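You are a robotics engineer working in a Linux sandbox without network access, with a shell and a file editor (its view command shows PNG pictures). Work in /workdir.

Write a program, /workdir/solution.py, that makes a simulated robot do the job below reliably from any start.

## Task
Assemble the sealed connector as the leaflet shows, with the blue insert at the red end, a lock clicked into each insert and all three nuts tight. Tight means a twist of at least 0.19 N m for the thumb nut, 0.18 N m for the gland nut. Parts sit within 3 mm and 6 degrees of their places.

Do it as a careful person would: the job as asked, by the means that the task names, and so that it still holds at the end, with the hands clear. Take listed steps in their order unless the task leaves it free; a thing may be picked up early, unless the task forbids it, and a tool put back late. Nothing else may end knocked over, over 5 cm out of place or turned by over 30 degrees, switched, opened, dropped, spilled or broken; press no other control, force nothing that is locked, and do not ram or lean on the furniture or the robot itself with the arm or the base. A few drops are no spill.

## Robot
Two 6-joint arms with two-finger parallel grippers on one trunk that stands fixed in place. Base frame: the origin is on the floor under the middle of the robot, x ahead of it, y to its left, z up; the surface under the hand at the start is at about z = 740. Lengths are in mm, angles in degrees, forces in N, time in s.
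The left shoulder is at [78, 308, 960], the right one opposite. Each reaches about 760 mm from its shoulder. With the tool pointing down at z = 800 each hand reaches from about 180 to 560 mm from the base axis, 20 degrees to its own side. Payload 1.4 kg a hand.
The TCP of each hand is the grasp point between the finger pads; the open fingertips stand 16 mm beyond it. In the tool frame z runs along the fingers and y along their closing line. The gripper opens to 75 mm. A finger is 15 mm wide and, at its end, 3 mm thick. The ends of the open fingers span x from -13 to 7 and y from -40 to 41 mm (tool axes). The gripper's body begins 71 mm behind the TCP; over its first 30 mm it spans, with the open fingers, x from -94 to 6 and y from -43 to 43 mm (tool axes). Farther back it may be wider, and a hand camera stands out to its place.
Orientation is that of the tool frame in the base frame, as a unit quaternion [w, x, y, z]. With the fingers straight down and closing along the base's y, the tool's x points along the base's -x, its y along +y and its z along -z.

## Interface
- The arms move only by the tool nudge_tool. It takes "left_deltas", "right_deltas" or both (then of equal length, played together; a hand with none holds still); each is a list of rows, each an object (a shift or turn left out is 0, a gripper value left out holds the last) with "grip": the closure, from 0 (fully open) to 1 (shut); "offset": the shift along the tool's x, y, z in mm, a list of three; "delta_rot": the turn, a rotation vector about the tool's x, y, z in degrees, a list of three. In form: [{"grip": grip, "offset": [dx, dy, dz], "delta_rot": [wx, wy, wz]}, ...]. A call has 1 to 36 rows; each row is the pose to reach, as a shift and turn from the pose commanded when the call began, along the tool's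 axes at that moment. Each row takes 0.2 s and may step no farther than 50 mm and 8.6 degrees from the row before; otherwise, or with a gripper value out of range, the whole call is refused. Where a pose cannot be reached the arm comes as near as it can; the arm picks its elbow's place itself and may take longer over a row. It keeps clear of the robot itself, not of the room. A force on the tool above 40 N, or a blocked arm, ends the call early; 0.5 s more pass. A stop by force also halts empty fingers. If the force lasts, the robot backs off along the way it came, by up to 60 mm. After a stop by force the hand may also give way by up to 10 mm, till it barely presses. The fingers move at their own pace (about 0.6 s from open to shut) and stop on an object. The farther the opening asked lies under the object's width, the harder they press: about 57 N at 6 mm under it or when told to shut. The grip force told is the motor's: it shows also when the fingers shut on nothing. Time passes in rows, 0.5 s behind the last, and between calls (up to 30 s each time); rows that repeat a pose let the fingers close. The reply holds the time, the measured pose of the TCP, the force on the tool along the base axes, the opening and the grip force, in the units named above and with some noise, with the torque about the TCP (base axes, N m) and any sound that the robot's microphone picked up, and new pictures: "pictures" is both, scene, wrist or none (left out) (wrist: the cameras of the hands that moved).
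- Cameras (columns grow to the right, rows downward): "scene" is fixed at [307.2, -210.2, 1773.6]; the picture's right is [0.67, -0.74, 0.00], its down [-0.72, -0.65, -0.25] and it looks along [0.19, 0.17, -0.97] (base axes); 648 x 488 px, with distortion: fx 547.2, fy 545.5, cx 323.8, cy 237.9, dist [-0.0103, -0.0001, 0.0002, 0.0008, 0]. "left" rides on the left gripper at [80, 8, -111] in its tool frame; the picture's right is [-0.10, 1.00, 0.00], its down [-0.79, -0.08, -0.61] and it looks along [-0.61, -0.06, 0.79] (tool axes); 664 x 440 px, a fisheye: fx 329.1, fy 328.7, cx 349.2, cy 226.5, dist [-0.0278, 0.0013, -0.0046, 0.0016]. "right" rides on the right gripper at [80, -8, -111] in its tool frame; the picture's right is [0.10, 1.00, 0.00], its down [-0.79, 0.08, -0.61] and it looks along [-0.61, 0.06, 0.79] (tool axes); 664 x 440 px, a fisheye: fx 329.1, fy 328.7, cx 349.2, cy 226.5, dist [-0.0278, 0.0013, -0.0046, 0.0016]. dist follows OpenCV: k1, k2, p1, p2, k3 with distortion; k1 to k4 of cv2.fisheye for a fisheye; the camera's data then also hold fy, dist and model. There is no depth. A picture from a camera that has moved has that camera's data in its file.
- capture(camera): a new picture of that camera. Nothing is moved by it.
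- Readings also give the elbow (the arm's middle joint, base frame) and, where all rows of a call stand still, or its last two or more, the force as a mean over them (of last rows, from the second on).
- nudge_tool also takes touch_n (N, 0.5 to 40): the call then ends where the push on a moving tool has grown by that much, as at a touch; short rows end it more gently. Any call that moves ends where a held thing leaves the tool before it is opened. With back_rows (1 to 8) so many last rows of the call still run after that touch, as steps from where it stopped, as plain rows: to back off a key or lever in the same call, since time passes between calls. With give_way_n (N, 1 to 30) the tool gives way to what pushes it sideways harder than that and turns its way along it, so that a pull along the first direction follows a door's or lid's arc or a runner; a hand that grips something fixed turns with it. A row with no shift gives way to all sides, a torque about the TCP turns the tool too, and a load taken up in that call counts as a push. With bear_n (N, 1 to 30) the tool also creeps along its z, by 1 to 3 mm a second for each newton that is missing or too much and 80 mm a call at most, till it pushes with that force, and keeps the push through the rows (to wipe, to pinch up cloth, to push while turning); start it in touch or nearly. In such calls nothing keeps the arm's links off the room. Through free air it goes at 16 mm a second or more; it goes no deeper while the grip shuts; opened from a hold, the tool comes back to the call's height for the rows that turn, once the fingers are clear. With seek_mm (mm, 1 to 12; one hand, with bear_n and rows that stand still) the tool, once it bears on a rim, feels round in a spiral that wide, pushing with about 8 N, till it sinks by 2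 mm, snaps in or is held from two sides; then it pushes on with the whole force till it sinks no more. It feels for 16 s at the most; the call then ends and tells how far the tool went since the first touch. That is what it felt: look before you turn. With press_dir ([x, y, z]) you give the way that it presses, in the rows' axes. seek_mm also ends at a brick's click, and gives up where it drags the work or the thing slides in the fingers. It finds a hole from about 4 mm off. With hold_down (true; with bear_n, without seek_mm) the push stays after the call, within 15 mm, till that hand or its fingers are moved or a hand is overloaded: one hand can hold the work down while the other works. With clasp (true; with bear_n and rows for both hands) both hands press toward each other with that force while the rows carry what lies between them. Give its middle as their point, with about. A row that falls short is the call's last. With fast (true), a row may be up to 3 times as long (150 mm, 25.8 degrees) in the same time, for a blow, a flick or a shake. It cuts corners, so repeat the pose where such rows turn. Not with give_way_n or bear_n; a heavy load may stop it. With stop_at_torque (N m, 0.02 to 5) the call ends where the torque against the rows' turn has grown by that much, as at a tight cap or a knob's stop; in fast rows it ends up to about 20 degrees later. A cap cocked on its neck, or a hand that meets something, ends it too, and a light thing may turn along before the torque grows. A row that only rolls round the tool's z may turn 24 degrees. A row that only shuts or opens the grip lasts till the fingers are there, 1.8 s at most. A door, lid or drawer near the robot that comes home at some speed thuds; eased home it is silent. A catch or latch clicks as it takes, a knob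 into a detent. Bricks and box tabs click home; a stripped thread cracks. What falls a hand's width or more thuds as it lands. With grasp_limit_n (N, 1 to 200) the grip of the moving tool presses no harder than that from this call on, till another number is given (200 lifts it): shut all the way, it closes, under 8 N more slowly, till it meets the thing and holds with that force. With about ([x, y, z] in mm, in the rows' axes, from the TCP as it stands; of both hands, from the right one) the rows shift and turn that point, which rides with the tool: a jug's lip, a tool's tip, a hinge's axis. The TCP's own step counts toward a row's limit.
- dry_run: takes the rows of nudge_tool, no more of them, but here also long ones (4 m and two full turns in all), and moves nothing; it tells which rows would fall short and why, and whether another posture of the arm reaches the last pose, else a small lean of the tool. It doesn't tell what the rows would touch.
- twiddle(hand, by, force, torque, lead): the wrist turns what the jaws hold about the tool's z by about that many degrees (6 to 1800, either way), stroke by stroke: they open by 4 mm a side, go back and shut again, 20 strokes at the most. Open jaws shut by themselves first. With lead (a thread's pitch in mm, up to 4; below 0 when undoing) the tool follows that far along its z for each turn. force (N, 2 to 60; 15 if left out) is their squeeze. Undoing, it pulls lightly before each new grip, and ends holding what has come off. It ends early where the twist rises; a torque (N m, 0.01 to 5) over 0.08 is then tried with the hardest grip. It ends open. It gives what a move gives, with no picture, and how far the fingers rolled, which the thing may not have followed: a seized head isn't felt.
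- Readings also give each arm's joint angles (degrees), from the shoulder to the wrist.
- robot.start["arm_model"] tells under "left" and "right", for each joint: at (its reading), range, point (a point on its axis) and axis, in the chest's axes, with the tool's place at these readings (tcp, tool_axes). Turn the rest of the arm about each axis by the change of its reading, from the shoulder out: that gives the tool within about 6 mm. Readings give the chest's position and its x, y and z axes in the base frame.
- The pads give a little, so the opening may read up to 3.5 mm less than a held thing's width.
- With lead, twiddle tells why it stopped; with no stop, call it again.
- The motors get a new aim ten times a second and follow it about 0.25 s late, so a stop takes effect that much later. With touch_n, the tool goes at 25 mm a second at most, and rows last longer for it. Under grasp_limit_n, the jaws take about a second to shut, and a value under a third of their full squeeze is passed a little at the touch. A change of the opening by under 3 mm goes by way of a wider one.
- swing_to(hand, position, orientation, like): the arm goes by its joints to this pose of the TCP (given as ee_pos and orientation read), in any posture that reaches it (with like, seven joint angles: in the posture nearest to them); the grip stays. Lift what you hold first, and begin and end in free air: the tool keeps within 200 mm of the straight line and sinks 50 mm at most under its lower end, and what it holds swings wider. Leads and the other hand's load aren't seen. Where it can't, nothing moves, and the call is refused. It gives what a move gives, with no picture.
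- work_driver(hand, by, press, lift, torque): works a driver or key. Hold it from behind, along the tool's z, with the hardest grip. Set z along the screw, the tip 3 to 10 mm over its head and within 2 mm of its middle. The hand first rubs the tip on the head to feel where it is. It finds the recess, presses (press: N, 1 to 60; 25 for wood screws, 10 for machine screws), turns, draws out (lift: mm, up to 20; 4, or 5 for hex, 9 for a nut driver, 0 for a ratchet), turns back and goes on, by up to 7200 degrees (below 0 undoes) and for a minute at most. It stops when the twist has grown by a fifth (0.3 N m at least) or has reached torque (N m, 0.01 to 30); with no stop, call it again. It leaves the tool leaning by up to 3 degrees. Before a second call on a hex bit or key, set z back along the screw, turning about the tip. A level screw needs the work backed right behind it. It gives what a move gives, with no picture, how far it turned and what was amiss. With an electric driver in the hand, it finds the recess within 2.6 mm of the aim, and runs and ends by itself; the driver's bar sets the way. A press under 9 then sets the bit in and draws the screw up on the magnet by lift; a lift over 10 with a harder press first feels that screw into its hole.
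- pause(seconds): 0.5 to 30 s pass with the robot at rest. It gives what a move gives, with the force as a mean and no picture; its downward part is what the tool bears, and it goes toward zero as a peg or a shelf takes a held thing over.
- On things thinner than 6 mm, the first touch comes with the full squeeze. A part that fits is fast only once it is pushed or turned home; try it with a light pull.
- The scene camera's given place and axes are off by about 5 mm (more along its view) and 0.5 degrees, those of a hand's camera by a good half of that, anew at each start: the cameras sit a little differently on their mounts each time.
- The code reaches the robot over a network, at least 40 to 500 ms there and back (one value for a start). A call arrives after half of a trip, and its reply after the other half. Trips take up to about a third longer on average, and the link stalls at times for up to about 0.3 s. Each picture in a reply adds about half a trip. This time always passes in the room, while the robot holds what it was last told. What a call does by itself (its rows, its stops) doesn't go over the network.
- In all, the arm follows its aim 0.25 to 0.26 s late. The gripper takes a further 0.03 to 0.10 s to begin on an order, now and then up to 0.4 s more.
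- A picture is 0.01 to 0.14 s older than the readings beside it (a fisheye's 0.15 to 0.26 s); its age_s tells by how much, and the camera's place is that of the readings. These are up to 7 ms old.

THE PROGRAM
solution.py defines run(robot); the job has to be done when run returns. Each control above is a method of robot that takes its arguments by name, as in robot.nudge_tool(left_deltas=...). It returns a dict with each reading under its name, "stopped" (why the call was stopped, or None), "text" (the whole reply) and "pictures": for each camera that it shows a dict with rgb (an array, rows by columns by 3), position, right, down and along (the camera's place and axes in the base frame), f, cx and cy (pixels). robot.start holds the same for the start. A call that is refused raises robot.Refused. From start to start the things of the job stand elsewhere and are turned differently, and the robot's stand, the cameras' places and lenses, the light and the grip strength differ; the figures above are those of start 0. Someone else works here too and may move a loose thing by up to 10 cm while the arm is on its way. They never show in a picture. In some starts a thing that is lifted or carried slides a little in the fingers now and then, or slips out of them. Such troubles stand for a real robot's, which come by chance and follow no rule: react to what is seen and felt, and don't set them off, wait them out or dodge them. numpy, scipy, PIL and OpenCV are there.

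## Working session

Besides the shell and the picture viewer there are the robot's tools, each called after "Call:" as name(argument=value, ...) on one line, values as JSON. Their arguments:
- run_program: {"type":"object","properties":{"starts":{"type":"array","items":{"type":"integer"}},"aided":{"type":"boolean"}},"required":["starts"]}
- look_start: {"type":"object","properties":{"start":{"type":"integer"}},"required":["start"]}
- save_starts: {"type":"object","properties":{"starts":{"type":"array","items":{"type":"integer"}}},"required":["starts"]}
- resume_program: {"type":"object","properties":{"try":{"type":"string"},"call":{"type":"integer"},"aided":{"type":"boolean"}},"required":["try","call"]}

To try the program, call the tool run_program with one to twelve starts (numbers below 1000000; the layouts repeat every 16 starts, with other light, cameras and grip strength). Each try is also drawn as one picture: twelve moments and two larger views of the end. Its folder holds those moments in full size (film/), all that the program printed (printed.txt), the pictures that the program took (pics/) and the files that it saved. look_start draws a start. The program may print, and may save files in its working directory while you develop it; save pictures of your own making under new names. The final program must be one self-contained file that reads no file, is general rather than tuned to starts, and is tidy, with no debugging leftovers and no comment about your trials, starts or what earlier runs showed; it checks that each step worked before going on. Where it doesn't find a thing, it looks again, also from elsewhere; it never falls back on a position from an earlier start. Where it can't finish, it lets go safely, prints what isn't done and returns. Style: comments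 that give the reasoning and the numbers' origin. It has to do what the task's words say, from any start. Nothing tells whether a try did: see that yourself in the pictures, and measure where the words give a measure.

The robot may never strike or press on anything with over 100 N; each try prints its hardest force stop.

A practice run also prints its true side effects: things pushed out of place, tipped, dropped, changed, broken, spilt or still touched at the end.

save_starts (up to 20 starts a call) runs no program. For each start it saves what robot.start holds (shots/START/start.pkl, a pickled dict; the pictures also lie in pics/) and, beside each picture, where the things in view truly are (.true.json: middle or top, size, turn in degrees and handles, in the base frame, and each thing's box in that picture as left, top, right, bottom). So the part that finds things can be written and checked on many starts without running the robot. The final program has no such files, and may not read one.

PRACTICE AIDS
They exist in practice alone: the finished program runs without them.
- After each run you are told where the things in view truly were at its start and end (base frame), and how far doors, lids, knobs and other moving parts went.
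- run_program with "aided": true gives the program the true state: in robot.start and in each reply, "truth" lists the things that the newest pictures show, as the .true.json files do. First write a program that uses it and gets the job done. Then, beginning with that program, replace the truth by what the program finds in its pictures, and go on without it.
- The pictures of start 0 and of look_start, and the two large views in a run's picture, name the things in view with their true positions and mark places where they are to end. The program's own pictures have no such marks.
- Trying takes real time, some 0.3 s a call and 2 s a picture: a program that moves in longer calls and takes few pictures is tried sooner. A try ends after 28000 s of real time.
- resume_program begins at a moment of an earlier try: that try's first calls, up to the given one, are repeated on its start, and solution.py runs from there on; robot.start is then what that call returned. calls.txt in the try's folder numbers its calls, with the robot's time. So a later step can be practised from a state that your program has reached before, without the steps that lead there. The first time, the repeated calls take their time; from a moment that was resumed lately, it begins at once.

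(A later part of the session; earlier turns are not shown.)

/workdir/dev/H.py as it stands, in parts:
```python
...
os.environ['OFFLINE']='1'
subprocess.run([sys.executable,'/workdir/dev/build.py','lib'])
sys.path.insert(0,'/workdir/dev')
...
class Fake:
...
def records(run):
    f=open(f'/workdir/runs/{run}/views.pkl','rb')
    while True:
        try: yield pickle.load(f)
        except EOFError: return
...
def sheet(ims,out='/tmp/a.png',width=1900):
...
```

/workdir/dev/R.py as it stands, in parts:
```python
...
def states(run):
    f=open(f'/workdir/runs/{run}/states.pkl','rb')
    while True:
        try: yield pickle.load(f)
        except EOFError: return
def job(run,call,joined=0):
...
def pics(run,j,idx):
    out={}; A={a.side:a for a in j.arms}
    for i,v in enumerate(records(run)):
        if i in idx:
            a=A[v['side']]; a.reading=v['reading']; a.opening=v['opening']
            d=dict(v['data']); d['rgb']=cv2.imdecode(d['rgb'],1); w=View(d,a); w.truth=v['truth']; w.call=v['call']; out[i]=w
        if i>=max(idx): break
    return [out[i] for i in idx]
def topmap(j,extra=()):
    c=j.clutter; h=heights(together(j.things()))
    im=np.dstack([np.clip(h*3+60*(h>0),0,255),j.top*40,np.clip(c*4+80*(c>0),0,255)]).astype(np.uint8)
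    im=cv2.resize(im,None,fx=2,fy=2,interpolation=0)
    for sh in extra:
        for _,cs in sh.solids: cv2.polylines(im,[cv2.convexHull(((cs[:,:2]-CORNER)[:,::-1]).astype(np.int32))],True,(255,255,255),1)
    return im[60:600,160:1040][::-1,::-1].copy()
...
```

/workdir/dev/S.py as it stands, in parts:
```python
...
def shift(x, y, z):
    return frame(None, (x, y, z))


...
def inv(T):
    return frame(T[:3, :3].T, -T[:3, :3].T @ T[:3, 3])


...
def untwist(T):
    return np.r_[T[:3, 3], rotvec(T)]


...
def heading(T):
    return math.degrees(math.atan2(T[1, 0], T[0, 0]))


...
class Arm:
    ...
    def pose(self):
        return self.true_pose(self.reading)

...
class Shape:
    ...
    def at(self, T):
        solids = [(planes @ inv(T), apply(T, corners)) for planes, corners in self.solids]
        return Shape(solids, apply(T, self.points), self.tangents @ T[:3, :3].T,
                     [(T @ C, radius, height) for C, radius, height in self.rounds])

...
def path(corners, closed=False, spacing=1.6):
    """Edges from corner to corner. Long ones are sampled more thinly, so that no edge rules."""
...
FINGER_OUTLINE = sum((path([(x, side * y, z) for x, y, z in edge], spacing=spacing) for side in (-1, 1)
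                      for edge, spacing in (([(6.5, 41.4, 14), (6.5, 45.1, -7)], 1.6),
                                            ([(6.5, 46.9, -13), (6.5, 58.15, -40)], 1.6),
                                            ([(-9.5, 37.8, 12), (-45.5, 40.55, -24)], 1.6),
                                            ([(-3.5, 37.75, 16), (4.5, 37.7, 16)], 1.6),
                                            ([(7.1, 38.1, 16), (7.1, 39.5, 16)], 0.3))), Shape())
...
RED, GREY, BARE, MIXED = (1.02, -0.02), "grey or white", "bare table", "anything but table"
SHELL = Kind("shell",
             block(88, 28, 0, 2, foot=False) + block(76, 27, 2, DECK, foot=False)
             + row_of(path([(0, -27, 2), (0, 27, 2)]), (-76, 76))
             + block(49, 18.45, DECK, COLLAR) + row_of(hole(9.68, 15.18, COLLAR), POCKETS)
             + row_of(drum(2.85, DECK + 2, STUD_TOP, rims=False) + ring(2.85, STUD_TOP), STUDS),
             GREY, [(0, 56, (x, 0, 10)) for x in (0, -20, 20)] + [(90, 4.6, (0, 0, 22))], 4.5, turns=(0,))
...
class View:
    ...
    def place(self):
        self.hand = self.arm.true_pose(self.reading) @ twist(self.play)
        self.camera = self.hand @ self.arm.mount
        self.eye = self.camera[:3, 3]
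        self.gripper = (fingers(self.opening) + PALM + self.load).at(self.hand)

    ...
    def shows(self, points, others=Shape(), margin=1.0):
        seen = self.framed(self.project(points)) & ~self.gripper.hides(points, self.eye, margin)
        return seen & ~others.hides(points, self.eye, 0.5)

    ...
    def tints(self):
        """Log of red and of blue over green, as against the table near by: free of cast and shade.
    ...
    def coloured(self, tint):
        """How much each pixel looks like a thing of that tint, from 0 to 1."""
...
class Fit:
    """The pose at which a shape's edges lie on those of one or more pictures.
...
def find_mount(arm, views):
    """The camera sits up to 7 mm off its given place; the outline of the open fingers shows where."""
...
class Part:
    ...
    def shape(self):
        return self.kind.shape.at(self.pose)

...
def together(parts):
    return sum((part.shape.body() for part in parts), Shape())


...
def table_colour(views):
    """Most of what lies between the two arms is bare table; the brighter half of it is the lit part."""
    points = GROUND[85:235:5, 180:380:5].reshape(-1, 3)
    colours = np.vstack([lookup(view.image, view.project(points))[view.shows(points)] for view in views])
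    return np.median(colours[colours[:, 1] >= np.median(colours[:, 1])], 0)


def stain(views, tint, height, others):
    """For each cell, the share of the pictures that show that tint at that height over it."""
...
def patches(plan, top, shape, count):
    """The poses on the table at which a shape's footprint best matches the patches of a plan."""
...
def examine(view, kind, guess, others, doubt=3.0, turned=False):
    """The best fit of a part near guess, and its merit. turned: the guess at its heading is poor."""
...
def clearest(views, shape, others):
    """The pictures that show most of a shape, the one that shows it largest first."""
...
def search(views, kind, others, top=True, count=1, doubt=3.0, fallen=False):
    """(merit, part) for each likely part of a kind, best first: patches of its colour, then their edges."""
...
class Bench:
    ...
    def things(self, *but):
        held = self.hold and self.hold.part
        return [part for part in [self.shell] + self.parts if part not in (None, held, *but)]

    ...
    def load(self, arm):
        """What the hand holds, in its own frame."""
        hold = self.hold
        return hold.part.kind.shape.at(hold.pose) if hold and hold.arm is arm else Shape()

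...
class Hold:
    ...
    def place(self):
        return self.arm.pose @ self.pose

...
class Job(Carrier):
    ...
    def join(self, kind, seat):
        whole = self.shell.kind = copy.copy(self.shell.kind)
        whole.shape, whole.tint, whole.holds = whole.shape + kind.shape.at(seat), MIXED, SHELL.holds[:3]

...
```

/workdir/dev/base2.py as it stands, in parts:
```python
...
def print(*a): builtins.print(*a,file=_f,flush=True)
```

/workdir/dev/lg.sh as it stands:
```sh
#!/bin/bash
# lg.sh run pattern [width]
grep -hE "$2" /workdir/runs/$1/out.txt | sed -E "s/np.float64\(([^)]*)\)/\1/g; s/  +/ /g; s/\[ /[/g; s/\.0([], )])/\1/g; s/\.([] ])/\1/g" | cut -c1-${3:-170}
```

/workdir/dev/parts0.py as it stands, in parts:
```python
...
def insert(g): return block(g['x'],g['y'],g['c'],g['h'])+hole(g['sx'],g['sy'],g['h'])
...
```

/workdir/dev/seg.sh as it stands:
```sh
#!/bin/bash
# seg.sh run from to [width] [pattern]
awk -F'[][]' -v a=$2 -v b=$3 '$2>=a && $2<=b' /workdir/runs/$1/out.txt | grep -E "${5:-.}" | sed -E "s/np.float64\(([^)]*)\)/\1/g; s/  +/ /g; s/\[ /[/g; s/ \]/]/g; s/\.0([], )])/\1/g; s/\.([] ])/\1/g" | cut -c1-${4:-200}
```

View /tmp/a.png

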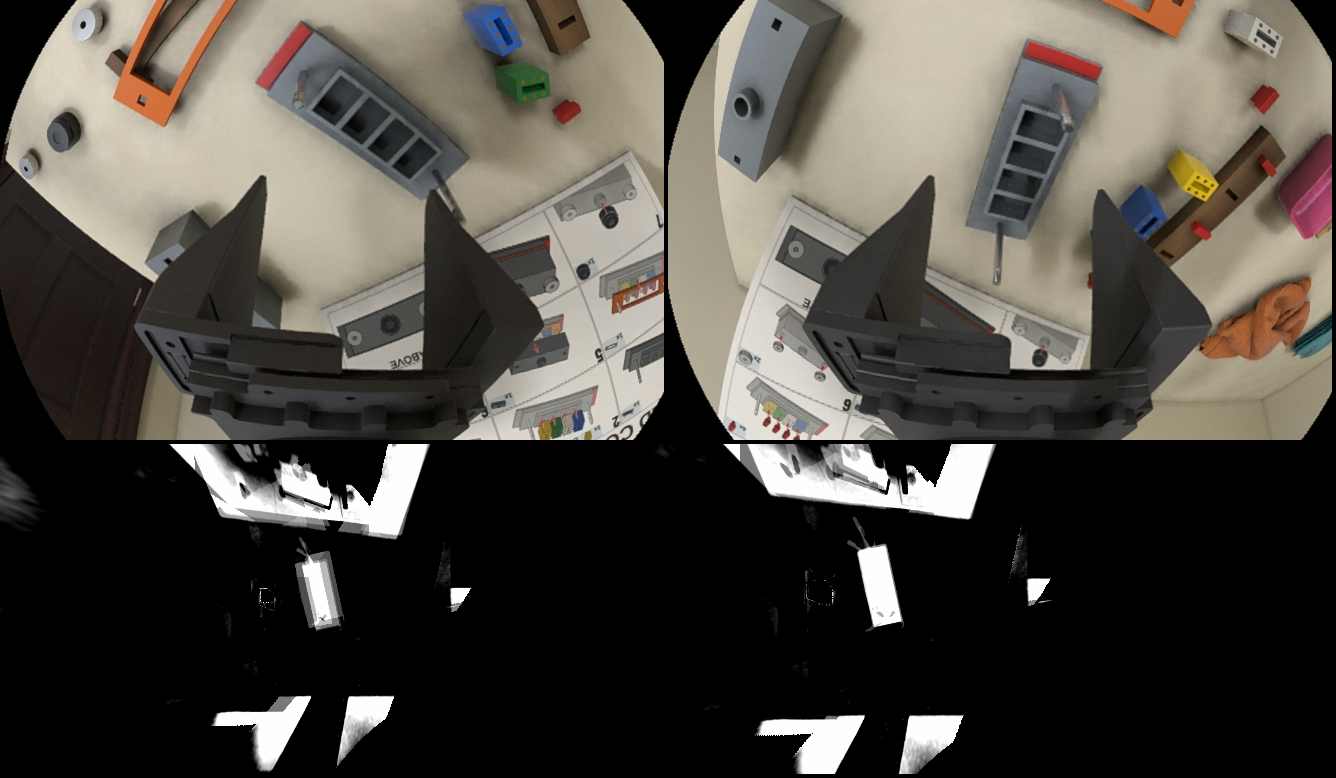

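```bash
cd /workdir/dev; export OMP_NUM_THREADS=1; cat > /tmp/t.py <<'E'
import sys; sys.path.insert(0,'/workdir/dev')
from R import *
j=job('032_start18',48); V=pics('032_start18',j,[34,35,36,37])[:3]
others=together(j.things(j.shell)); shape=SHELL.shape
print([(round(m,2),p.pose[:3,3].round()) for m,p in search(V,SHELL,others,j.top,fallen=True)])
for h in (48,12):
  plan=stain(V,GREY,h,others)
  for g in patches(plan,j.top,shape,5):
    print(g[:2,3].round(),round(heading(g)),[round(v.shows(shape.at(g).corners,others).mean(),2) for v in V],[(round(m,2),p[:3,3].round()) for m,p in [examine(v,SHELL,g,others,3,True) for v in clearest(V,shape.at(g),others)]])
E
python /tmp/t.py; ./seg.sh 032_start18 49 53 200
```

```text
[(np.float64(0.18), array([ 682., -239.,  743.])), (np.float64(0.15), array([751., 131., 740.])), (np.float64(0.05), array([247., -27., 738.])), (np.float64(0.02), array([663.,  60., 741.]))]
[ 684. -234.] 160 [np.float64(0.32), np.float64(1.0), np.float64(0.0)] [(np.float64(0.18), array([ 682., -239.,  743.]))]
[746. 138.] 45 [np.float64(0.81), np.float64(0.02), np.float64(1.0)] [(np.float64(0.15), array([731., 144., 742.])), (np.float64(0.16), array([751., 131., 740.]))]
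[ 646. -158.] 70 [np.float64(0.32), np.float64(0.55), np.float64(0.5)] []
[662.  46.] 80 [np.float64(1.0), np.float64(0.32), np.float64(0.82)] [(np.float64(0.05), array([663.,  60., 741.])), (np.float64(-0.01), array([652.,  42., 739.]))]
[502. -84.] 10 [np.float64(0.82), np.float64(1.0), np.float64(1.0)] [(0.92, array([502., -72., 740.])), (0.86, array([502., -71., 741.])), (0.83, array([503., -73., 739.]))]
[514. -70.] 10 [np.float64(0.82), np.float64(1.0), np.float64(1.0)] [(0.92, array([502., -72., 740.])), (0.86, array([502., -71., 741.])), (0.83, array([503., -73., 739.]))]
[ 680. -176.] 80 [np.float64(0.06), np.float64(0.52), np.float64(0.5)] []
[ 724. -252.] 160 [np.float64(0.08), np.float64(1.0), np.float64(0.0)] [(np.float64(0.21), array([ 717., -251.,  739.]))]
[708.  82.] 80 [np.float64(0.82), np.float64(0.07), np.float64(0.95)] [(np.float64(0.18), array([710.,  78., 737.])), (np.float64(0.21), array([702.,  74., 742.]))]
[698. -28.] 85 [np.float64(0.5), np.float64(0.06), np.float64(1.0)] [(np.float64(0.17), array([697., -36., 744.]))]
[49] r 18 at [480.5 -91.8 899.3] err [-0.3 1.6 -0.1 -0.1 -0 0.3] F [-2 -0.7 -0.6] w 74.5 
[50] r 3 at [480.6 -92.2 864.7] err [-0.1 1.1 -0.2 -0.1 0.1 0.3] F [0.4 0.6 -0.3] w 74.5 
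[50] view 34
[51] r 16 at [471.1 -96.5 861.3] err [-1.1 -1.5 -1.4 0 0.2 -0.5] F [2 0.4 -0.3] w 74.5 
[51] view 35
[52] r 16 at [479.8 -98.3 863.2] err [-0.2 1 -0.2 -0.4 0.1 0.1] F [2 0.1 0.8] w 74.5 
[52] view 36
[52] HUNT shell [(0.18, 682, -239, 743, 1), (0.15, 751, 131, 740, 0), (0.05, 247, -27, 738, 1)]
[53] r 14 at [443.3 -109.4 934.7] err [0.8 -0.3 -0.7 0 -0.3 0.5] F [0.3 0.4 -0.6] w 74.5 
[53] view 37
```

```bash
cd /workdir/dev; ./lg.sh 032_start29 "[A-Z]{3}" 170 | grep -v FOUND | head -60
```

```text
[0] TASK find the parts 0
[39] HUNT thumb nut [(0.88, 394, -80, 741, 0), (0.41, 314, -135, 738, 0), (0.32, 711, 82, 739, 0)]
[54] HUNT gland nut [(0.87, 314, -136, 758, 180), (0.36, 665, 306, 746, 0), (0.26, 677, -83, 741, 0)]
[54] TASK fit the blue insert 0
[54] PICK thumb nut right cost 1.6 pitch 0 w 26 at [394 -80 741] 0 to [330 -190 740] 165
[55] CONFIRM thumb nut 0.77 [2.5 8.7 -2.7 0.1 0 0 ] TRUE [410, -75, 747] yaw -124 tilt 0 foot 740.0
[61] HAND 0.76 0.76 67 [-1.4 -3.4 -0.5] [-0.4 0.2 0 ] 23.1
[63] HAND 0.76 0.76 68 [0.2 -0.3 -0.4] [-0.1 0.1 0 ] 23.1
[69] PUT [0.5 0.9 -3.3 -0.4 -0.2 0.1] [-1.7 -0.5 6.6]
[72] CONFIRM thumb nut 0.85 [0.3 0.2 -1.6 0.2 0 0 ] TRUE [341, -183, 747] yaw 19 tilt 0 foot 740.0
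[72] PICK shell right cost 3.1 pitch 15 w 56 at [474 19 740] 0 to [420 -110 740] -75
[73] CONFIRM shell 0.9 [1.4 5.9 -0.2 0.2 0.5 0 ] TRUE [489, 25, 780] yaw -93 tilt 0 foot 740.0
[79] HAND 0.26 0.76 513 [-0.7 -3.2 8.8] [0.4 11.1 -0.4] 53.5
[80] HAND 0.29 0.33 514 [-1 -0.5 -0.3] [-0.6 0.8 0.2] 53.5
[80] SETBACK fit the blue insert the shell has slipped 
[81] SETBACK fit the blue insert the right arm was stopped on its way 
[85] HUNT shell [(0.81, 421, -111, 735, 5), (0.3, 772, -197, 739, 0), (0.15, 636, 227, 739, 1)]
[85] TASK fit the blue insert 2
[85] PICK gland nut left cost 81.1 pitch 140 w 34 at [314 -136 758] 180 to [318 -141 757] -75
[88] CONFIRM gland nut 1 [-0.9 -1.7 7.4 -0 0.1 0 ] TRUE [333, -131, 749] yaw 166 tilt 0 foot 740.0
[91] SETBACK fit the blue insert the fingers did not close on the gland nut 
[94] CONFIRM shell 0.5 [-2.1 2.4 -1 3 -0.4 -0.7] TRUE [434, -103, 788] yaw -74 tilt 5 foot 740.0
[97] HUNT shell [(0.83, 420, -109, 738, 5), (0.29, 785, -198, 739, 0), (0.17, 669, -24, 738, 0)]
[97] TASK fit the blue insert 3
[97] PICK gasket right cost 126.9 pitch 5 w 52 at [324 13 752] 12 to [510 -140 740] 90
[98] CONFIRM gasket 0.94 [-1.3 -1 -2 -0.5 0.1 -0.3] TRUE [339, 18, 753] yaw 49 tilt 12 foot 740.0
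[105] SETBACK fit the blue insert the fingers did not close on the gasket 
[106] CONFIRM shell 0.86 [2.2 -4.1 10.8 -0.1 -0.5 -0.5] TRUE [434, -103, 788] yaw -74 tilt 5 foot 740.0
[106] TASK fit the blue insert 4
[106] PICK gasket right cost 126.4 pitch 5 w 52 at [324 11 752] 12 to [490 -100 740] 105
[107] CONFIRM gasket 0.95 [0.1 1.4 -1.9 0 -0 0.3] TRUE [339, 18, 753] yaw 49 tilt 12 foot 740.0
[114] SETBACK fit the blue insert the fingers did not close on the gasket 
[115] CONFIRM shell 0.86 [-0.5 -0.2 -0.1 0.1 0 0.2] TRUE [434, -103, 788] yaw -74 tilt 5 foot 740.0
[115] TASK fit the blue insert 5
[115] PICK gasket right cost 126.4 pitch 5 w 52 at [323 12 752] 12 to [490 -100 740] 105
[116] CONFIRM gasket 0.96 [-1.2 0.2 -1.8 0 0.1 -0.1] TRUE [339, 18, 753] yaw 49 tilt 12 foot 740.0
[123] SETBACK fit the blue insert the fingers did not close on the gasket 
[124] CONFIRM shell 0.87 [-0.1 -0.1 0.3 -0 -0 -0.1] TRUE [434, -103, 788] yaw -74 tilt 5 foot 740.0
[124] TASK fit the blue insert 6
[124] PICK gasket left cost 131.3 pitch 10 w 52 at [323 11 752] 12 to [420 20 740] 165
[127] CONFIRM gasket 0.95 [1.7 -1.7 -0.2 0.7 0 0.1] TRUE [339, 18, 753] yaw 49 tilt 12 foot 740.0
[133] HAND 0.89 0.89 321 [-0.6 -0.1 -0 ] [0 -0 0.3] 50.8
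[135] HAND 0.93 0.93 321 [0.1 -0 -0 ] [-0.1 -0 -0 ] 50.8
[139] PUT [0.9 1.1 2.5 0.2 -0.1 -0.4] [1.1 1 10.8]
[142] CONFIRM gasket 0.93 [-1.9 0.5 5.6 0.7 -1.8 -0.6] TRUE [433, 26, 745] yaw 165 tilt 2 foot 740.0
[142] PICK shell right cost 13.2 pitch 5 w 56 at [416 -111 749] 6 to [300 10 740] -90
[146] CONFIRM shell 0.88 [5.5 7.2 -2.8 0.2 0.5 -0 ] TRUE [434, -103, 788] yaw -74 tilt 5 foot 740.0
[152] HAND 0.84 0.84 504 [-0.1 -3.1 -1.4] [0.3 0.2 -0.6] 53.8
[153] HAND 0.86 0.85 503 [0 -0 0] [-0 0 -0] 53.8
[157] SETBACK fit the blue insert the place for the shell is not free 
[158] HAND 0.84 0.84 496 [0.1 0.4 -0.5] [0.8 -0.5 -0 ] 53.8
[166] PUT [0.7 0.5 -2.6 -0.3 0 0.2] [-3.9 -1.4 6.6]
[169] CONFIRM shell 0.89 [0.1 0.3 -0.4 0.1 0.2 0.1] TRUE [521, -122, 780] yaw -89 tilt 0 foot 740.0
[169] TASK fit the blue insert 7
[169] PICK shell right cost 270.4 pitch 10 w 56 at [511 -131 740] 0 to [510 -130 740] -90
[170] CONFIRM shell 0.87 [-1.7 -0.9 -1.3 0 0.1 0.2] TRUE [521, -122, 780] yaw -89 tilt 0 foot 740.0
[176] HAND 0.48 0.79 539 [1 -3.2 0.3] [0.7 0.1 -0 ] 53.5
[177] HAND 0.83 0.82 537 [0 -0.2 0 ] [-0.6 -0 0 ] 53.5
[185] PUT [0.3 -0.9 -3.3 0.1 0.2 0.1] [-1.3 -0.6 5.6]
[188] CONFIRM shell 0.89 [0.3 0.2 -1.6 0.1 0.1 0 ] TRUE [520, -123, 780] yaw -90 tilt 0 foot 740.0
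```

```bash
cd /workdir/dev; export OMP_NUM_THREADS=1; ./seg.sh 032_start29 73 82 260; cat > /tmp/t.py <<'E'
import sys; sys.path.insert(0,'/workdir/dev')
from R import *
r='032_start29'; j=job(r,72); 
idx=[i for i,v in enumerate(records(r)) if v['call'] in (73,79,80,84)]
V=pics(r,j,idx)
sheet([v.data['rgb'][...,::-1] for v in V]+[cv2.resize(topmap(j),None,fx=.8,fy=.8)],width=2000)
for v in V: print([(t['centre'],t['tilt']) for t in v.truth if 'shell' in t['name']])
E
python /tmp/t.py
```

```text
[73] r 18 at [473.7 -2.4 806.9] err [0.7 -0.1 0.1 -0.1 0.1 0.1] F [2.4 0.8 0] w 70 
[73] view 48
[73] CONFIRM shell 0.9 [1.4 5.9 -0.2 0.2 0.5 0] TRUE [489, 25, 780] yaw -93 tilt 0 foot 740.0
[74] r 1 at [478.6 -4.2 786] err [-0.2 0 0.5 0.1 0.1 -0.1] F [3 1.7 -0.8] w 70 
[75] r 3 at [478.3 -3.7 768.9] err [-0.4 0.5 1.4 0.1 0.2 -0.1] F [1 -0.1 1.1] w 70 
[76] r 4 at [478.1 -3.7 761.7] err [-0.7 0.6 0.2 0.1 0.1 -0.1] F [-1.2 -1.5 -0.1] w 70 
[77] r 1 at [477.6 -4.2 761.5] err [-0.5 -0.5 -0.2 0 0.3 0.5] F [-1.4 -0.7 0.8] w 53.5 
[78] r 2 at [477.9 -4.3 761.4] err [0.3 -0.2 -0.1 0 0 -0] F [-1.6 -0.7 0.4] w 53.5 
[79] r 4 at [478.2 -3.8 786.2] err [0.3 0.5 -5.2 -0.1 0.1 0] F [0.5 0 -3.2] w 53.5 
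[79] view 49
[79] HAND 0.26 0.76 513 [-0.7 -3.2 8.8] [0.4 11.1 -0.4] 53.5
[80] r 10 at [421.4 -134.9 805.1] err [-0.9 -2.7 -0.7 -0.4 -0.3 -0.6] F [1.4 0 -2.4] w 53.5 
[80] view 50
[80] HAND 0.29 0.33 514 [-1 -0.5 -0.3] [-0.6 0.8 0.2] 53.5
[80] SETBACK fit the blue insert the shell has slipped 
[81] r 7 at [428.2 -128.4 807.2] err [-9.8 -7.6 1.4 0.1 -0.5 -10.3] F [1.5 1 -0.4] w 0 stopped in row 5 (right hand): the held thing left the tool; the commanded pose is now the measured one
[81] SETBACK fit the blue insert the right arm was stopped on its way 
[82] r 18 at [409.1 -118.5 906.7] err [0.7 -0.1 0.5 0.2 -0.3 -0.3] F [3.3 0.2 0.3] w 74.9 
[([489.0, 25.0, 780.0], 0)]
[([492.0, 29.0, 796.0], 11)]
[([427.0, -97.0, 810.0], 21)]
[([434.0, -105.0, 788.0], 5)]
```

View /tmp/a.png

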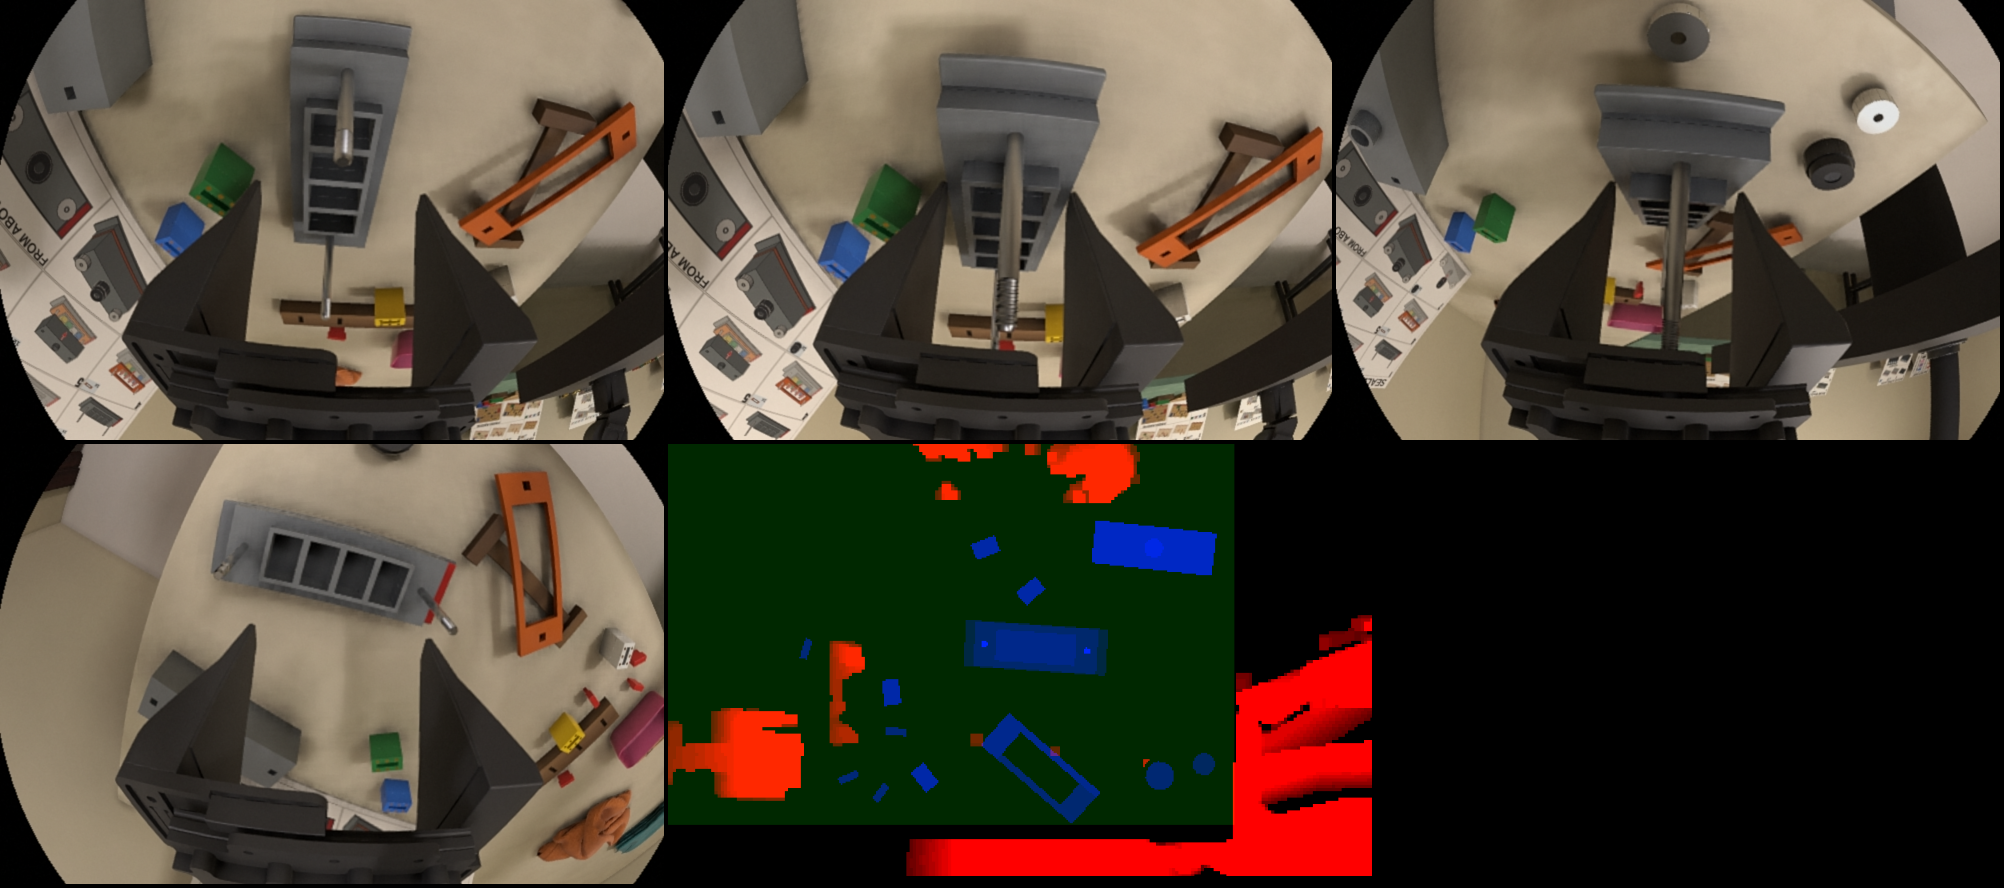

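```bash
cd /workdir/dev; export OMP_NUM_THREADS=1; for s in 16 17 18 20 22 25 26 27 28 29 30 31; do echo -n "$s: "; grep FOUND ../runs/032_start$s/out.txt | python -c "
import sys,re
out=[]
for l in sys.stdin:
    l=re.sub(r'np.float64\(([^)]*)\)',r'\1',l); n=l.split('FOUND ')[1]; k=n[:3]; v=eval(n[n.index('['):]); out.append(k+':'+','.join(f'{x[0]:.2f}'[1:] for x in v))
print(' '.join(out))"; grep -m3 HUNT ../runs/032_start$s/out.txt | awk -F'[][]' '$2<60' | sed -E "s/np.float64\(([^)]*)\)/\1/g" | cut -c1-70; done; cat > /tmp/t.py <<'E'
import sys,re; sys.path.insert(0,'/workdir/dev')
from R import *
for s in (16,17,18,20,22,25,26,27,28,29,30,31):
    r=f'032_start{s}'; st=next(states(r)); start=pickle.load(open(f'/workdir/runs/{r}/start.pkl','rb')); j=Job(Fake(start))
    ys={'l':[],'r':[]}; first=False
    for l in open(f'/workdir/runs/{r}/out.txt'):
        if ' PICK ' in l: side='l' if ' left ' in l else 'r'; first=True
        if ' HAND ' in l and first: first=False; ys[side].append([float(x) for x in re.search(r'\d+ \[([^]]*)\]',l[6:]).group(1).split()])
    print(s,[ (untwist(inv(a.mount)@m)[3:].round(1).tolist(),(m[:3,3]-a.mount[:3,3]).round(1).tolist()) for a,m in zip(j.arms,st['mount'])],{k:np.median(v,0).round(1).tolist() for k,v in ys.items() if v},np.round(st['colour'][1]))
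E
python /tmp/t.py
```

```text
16: hoo:.96 blu:.96 whi:.92,.35 gre:.93 yel:.97 gla:.73,.36 gas:.96 thu:.92,.85,.23 loc:.95,.91,.88,.80,.26
17: hoo:.86 blu:.97 whi:.80,.28 gre:.98 yel:.92 gla:.69,.36 gas:.96 thu:.88,.80,.41 loc:.82,.80,.79,.76,.24 gla:.72,.32
18: hoo:.94 blu:.95 whi:.35,.23 gre:.89 yel:.97 gla:.68,.29 gas:.91 thu:.75,.46,.40 loc:.89,.83,.81,.76,.23 whi:.28,.26 gla:.74,.30 thu:.71,.40
[40] HUNT white insert [(0.9, 311.0, 2.0, 741.0, 0)]
[52] HUNT shell [(0.18, 682.0, -239.0, 743.0, 1), (0.15, 751.0, 131.0,
[54] HUNT shell [(0.15, 751.0, 131.0, 740.0, 0), (0.15, 686.0, -234.0,
20: hoo:.96 blu:.96 whi:.83,.38 gre:.88 yel:.92 gla:.83,.42 gas:.89 thu:.95,.91 loc:.91,.91,.88,.84
22: hoo:.93,.12 blu:.94 whi:.95,.41 gre:.97 yel:.97 gla:.73,.42 gas:.95 thu:.83,.70,.37 loc:.86,.86,.86,.85 thu:.71,.37
25: hoo:.94 blu:.93 whi:.92 gre:.93 yel:.92 gla:.65,.33 gas:.96 thu:.86,.80,.38 loc:.85,.76,.71,.71,.44 gla:.64,.30 loc:.89,.84,.76
26: hoo:.96 blu:.98 whi:.43,.31 gre:.96 yel:.98 gla:.84,.39 gas:.98 thu:.90,.87 loc:.91,.90,.87,.85,.12 whi:.94,.37
27: hoo:.94 blu:.91 whi:.42,.37 gre:.86 yel:.89 gla:.73,.38 gas:.85 thu:.82,.80,.32 loc:.84,.80,.78,.73 whi:.87,.29
28: hoo:.93 blu:.87 whi:.85,.40 gre:.92 yel:.94 gla:.71,.36 gas:.96 thu:.79,.76,.55 loc:.85,.81,.81,.80 gla:.71,.25
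29: hoo:.56,.23 blu:.94 whi:.30,.26 gre:.95 yel:.90 gla:.20,.14 gas:.92 thu:.44,.39,.20 loc:.90,.90,.89,.85 hoo:.92 whi:.90,.41 gla:.21,.20 thu:.44,.39,.29
[39] HUNT thumb nut [(0.88, 394.0, -80.0, 741.0, 0), (0.41, 314.0, -13
[54] HUNT gland nut [(0.87, 314.0, -136.0, 758.0, 180), (0.36, 665.0, 
30: hoo:.92 blu:.92 whi:.88,.50 gre:.94 yel:.97 gla:.73,.40 gas:.94 thu:.86,.86 loc:.88,.85,.83,.82,.63
31: hoo:.91,.23 blu:.96 whi:.36,.34 gre:.96 yel:.98 gla:.59,.40 gas:.95 thu:.91,.85,.38 loc:.94,.76,.57,.55,.55 whi:.34,.28 gla:.58,.42 loc:.77,.55,.42
[40] HUNT white insert [(0.84, 353.0, 162.0, 741.0, 0), (0.49, 723.0, 
[53] HUNT thumb nut [(0.83, 305.0, -98.0, 743.0, 0), (0.33, 771.0, 79.
16 [([-0.3, 0.2, -0.4], [4.9, -1.7, 0.7]), ([0.0, 0.0, -0.1], [4.3, -1.9, -4.5])] {'l': [0.4, 0.0, 0.3], 'r': [-0.2, -0.1, -0.1]} [189. 176. 153.]
17 [([0.1, 0.1, -0.5], [0.2, -1.9, 4.3]), ([0.0, -0.1, 0.2], [-2.2, -1.4, 7.2])] {'l': [-0.4, 0.1, 0.3], 'r': [-0.7, -0.1, -0.1]} [227. 216. 189.]
18 [([0.1, 0.5, -0.1], [3.4, -0.6, -1.9]), ([-0.1, 0.2, 0.3], [0.2, -1.1, -0.9])] {'r': [-0.5, -0.1, 0.4]} [182. 174. 154.]
20 [([-0.1, 0.3, 0.0], [2.9, -1.1, -5.5]), ([-0.1, -0.4, 0.1], [-2.9, 0.6, -0.2])] {'l': [0.1, 0.0, 0.0], 'r': [-0.3, -0.2, 0.2]} [178. 168. 143.]
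22 [([-0.2, 0.1, -0.1], [8.6, -1.6, -3.2]), ([-0.1, 0.2, -0.1], [3.8, 2.6, -6.5])] {'l': [0.2, 0.1, -0.1], 'r': [-0.3, 0.0, -0.2]} [159. 150. 134.]
25 [([-0.2, 0.3, -0.1], [0.2, -1.0, 0.5]), ([-0.1, 0.1, -0.2], [2.3, 1.5, -1.9])] {'l': [0.4, 0.0, 0.6], 'r': [0.1, -0.1, -0.0]} [181. 178. 164.]
26 [([-0.3, 0.3, -0.0], [-5.7, -2.2, 6.8]), ([-0.2, 0.0, -0.1], [0.2, -1.2, 4.2])] {'l': [0.1, 0.1, 0.8], 'r': [-0.2, -0.1, 0.2]} [164. 151. 130.]
27 [([-0.0, 0.4, -0.1], [0.1, 2.0, 3.6]), ([-0.3, -0.0, -0.1], [7.1, -1.0, -4.6])] {'l': [-1.1, 0.0, -1.6], 'r': [-0.8, -0.1, 0.6]} [178. 175. 159.]
28 [([0.1, 0.6, -0.0], [2.4, 0.3, -4.4]), ([0.0, 0.0, -0.0], [2.6, -0.7, 0.1])] {'l': [-0.1, 0.0, 0.0], 'r': [-0.3, -0.1, -0.1]} [182. 173. 153.]
29 [([0.1, 0.1, 0.1], [0.4, 0.1, 0.5]), ([0.1, 0.4, -0.3], [4.7, 0.9, -5.3])] {'l': [-0.6, -0.1, 0.0], 'r': [-0.7, -3.2, -0.4]} [166. 150. 126.]
30 [([0.3, 0.0, -0.0], [0.2, 2.0, 0.6]), ([0.1, 0.1, 0.0], [1.3, -0.1, -0.3])] {'l': [0.1, 0.0, -0.5], 'r': [0.4, 0.0, 0.2]} [159. 153. 135.]
31 [([-0.0, 0.4, -0.1], [3.1, 2.8, 3.5]), ([0.3, 0.0, 0.1], [0.3, 2.4, 3.6])] {'l': [-0.2, 0.2, 0.5], 'r': [-0.4, -0.1, 0.0]} [187. 177. 153.]
```

```bash
cd /workdir/dev; export OMP_NUM_THREADS=1; cat > /tmp/t.py <<'E'
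import sys,re; sys.path.insert(0,'/workdir/dev')
from R import *
r='032_start29'; robot,arms,views=load(r,range(20)); views=views[:20]
a=arms['right']; vs=[v for v in views if v.arm is a][:6]; m0=a.mount
for v in vs: v.camera,v.eye=a.mount,a.mount[:3,3]
spread, home = [4, 4, 4, 0.3, 0.3, 0.3], np.eye(4)
for x,y,z in [(0,0,0),(5,0,-5),(-5,0,5),(4,0,4),(-4,0,-4),(0,3,0),(0,-3,0),(-5,3,5),(-5,-3,5)]:
    f=Fit(vs[:2], FINGER_OUTLINE, shift(x, y, z), spread, home, windows=(9, 6, 4, 2), margin=0); g=Fit(vs,FINGER_OUTLINE,f.pose,spread,home,windows=(3,2,1.5),margin=0); print((x,y,z),round(f.score,2),untwist(f.pose).round(1),round(g.score,2),untwist(g.pose).round(1))
for v in vs: v.place()
ims=[]
for a in arms.values():
    vs=[v for v in views if v.arm is a][:6]; print(find_mount(a,vs)); a.table_colour=table_colour(vs); print(a.table_colour)
for i in (1,6,7):
    v=views[i]; ims+=[v.data['rgb'][...,::-1], (np.dstack([v.coloured(GREY),v.coloured(BARE)*.5,v.blind*.5])*255).astype(np.uint8), cv2.cvtColor(np.clip(128+600*(v.tints@[-1,1]),0,255).astype(np.uint8),8)]
sheet(ims,width=2010)
E
python /tmp/t.py
```

```text
(0, 0, 0) 0.51 [-2.  -3.4  2.1 -0.9 -0.7  0.7] 0.64 [-0.  -4.7 -3.2 -0.1 -0.7  0.2]
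(5, 0, -5) 0.3 [  7.6  -0.6 -10.2   0.3   0.3  -0.2] 0.29 [  7.7  -0.7 -10.7   0.3   0.3  -0.3]
(-5, 0, 5) 0.54 [-5.3 -1.7  5.9  0.  -0.1  0.3] 0.54 [-4.9 -1.8  5.2  0.1 -0.1  0.4]
(4, 0, 4) 0.3 [-1.7 -2.  11.2  0.3  0.2 -0.2] 0.31 [-2.1 -1.6 12.3  0.1  0.2  0. ]
(-4, 0, -4) 0.54 [-5.8 -1.5  6.1  0.2 -0.1  0.2] 0.54 [-5.  -1.8  5.3  0.1 -0.1  0.4]
(0, 3, 0) 0.11 [ 1.7  4.  -5.8  0.2 -0.1 -0.2] 0.1 [ 2.   4.4 -6.4  0.2  0.1 -0.3]
(0, -3, 0) 0.97 [ 0.8 -5.2 -5.   0.2 -0.3  0.1] 0.97 [ 0.8 -5.2 -5.1  0.2 -0.4  0.1]
(-5, 3, 5) 0.5 [-9.1  0.4 11.8  0.2  0.   0.3] 0.51 [-8.4  0.1 10.9  0.2 -0.1  0.5]
(-5, -3, 5) 0.57 [-0.9 -4.1 -0.5 -0.5 -0.5  0.5] 0.97 [ 0.8 -5.2 -5.1  0.3 -0.4  0.1]
0.9659256174498135
[174.23846 166.67804 145.85063]
0.5357587858703402
[166.11789  149.76999  125.764984]
```

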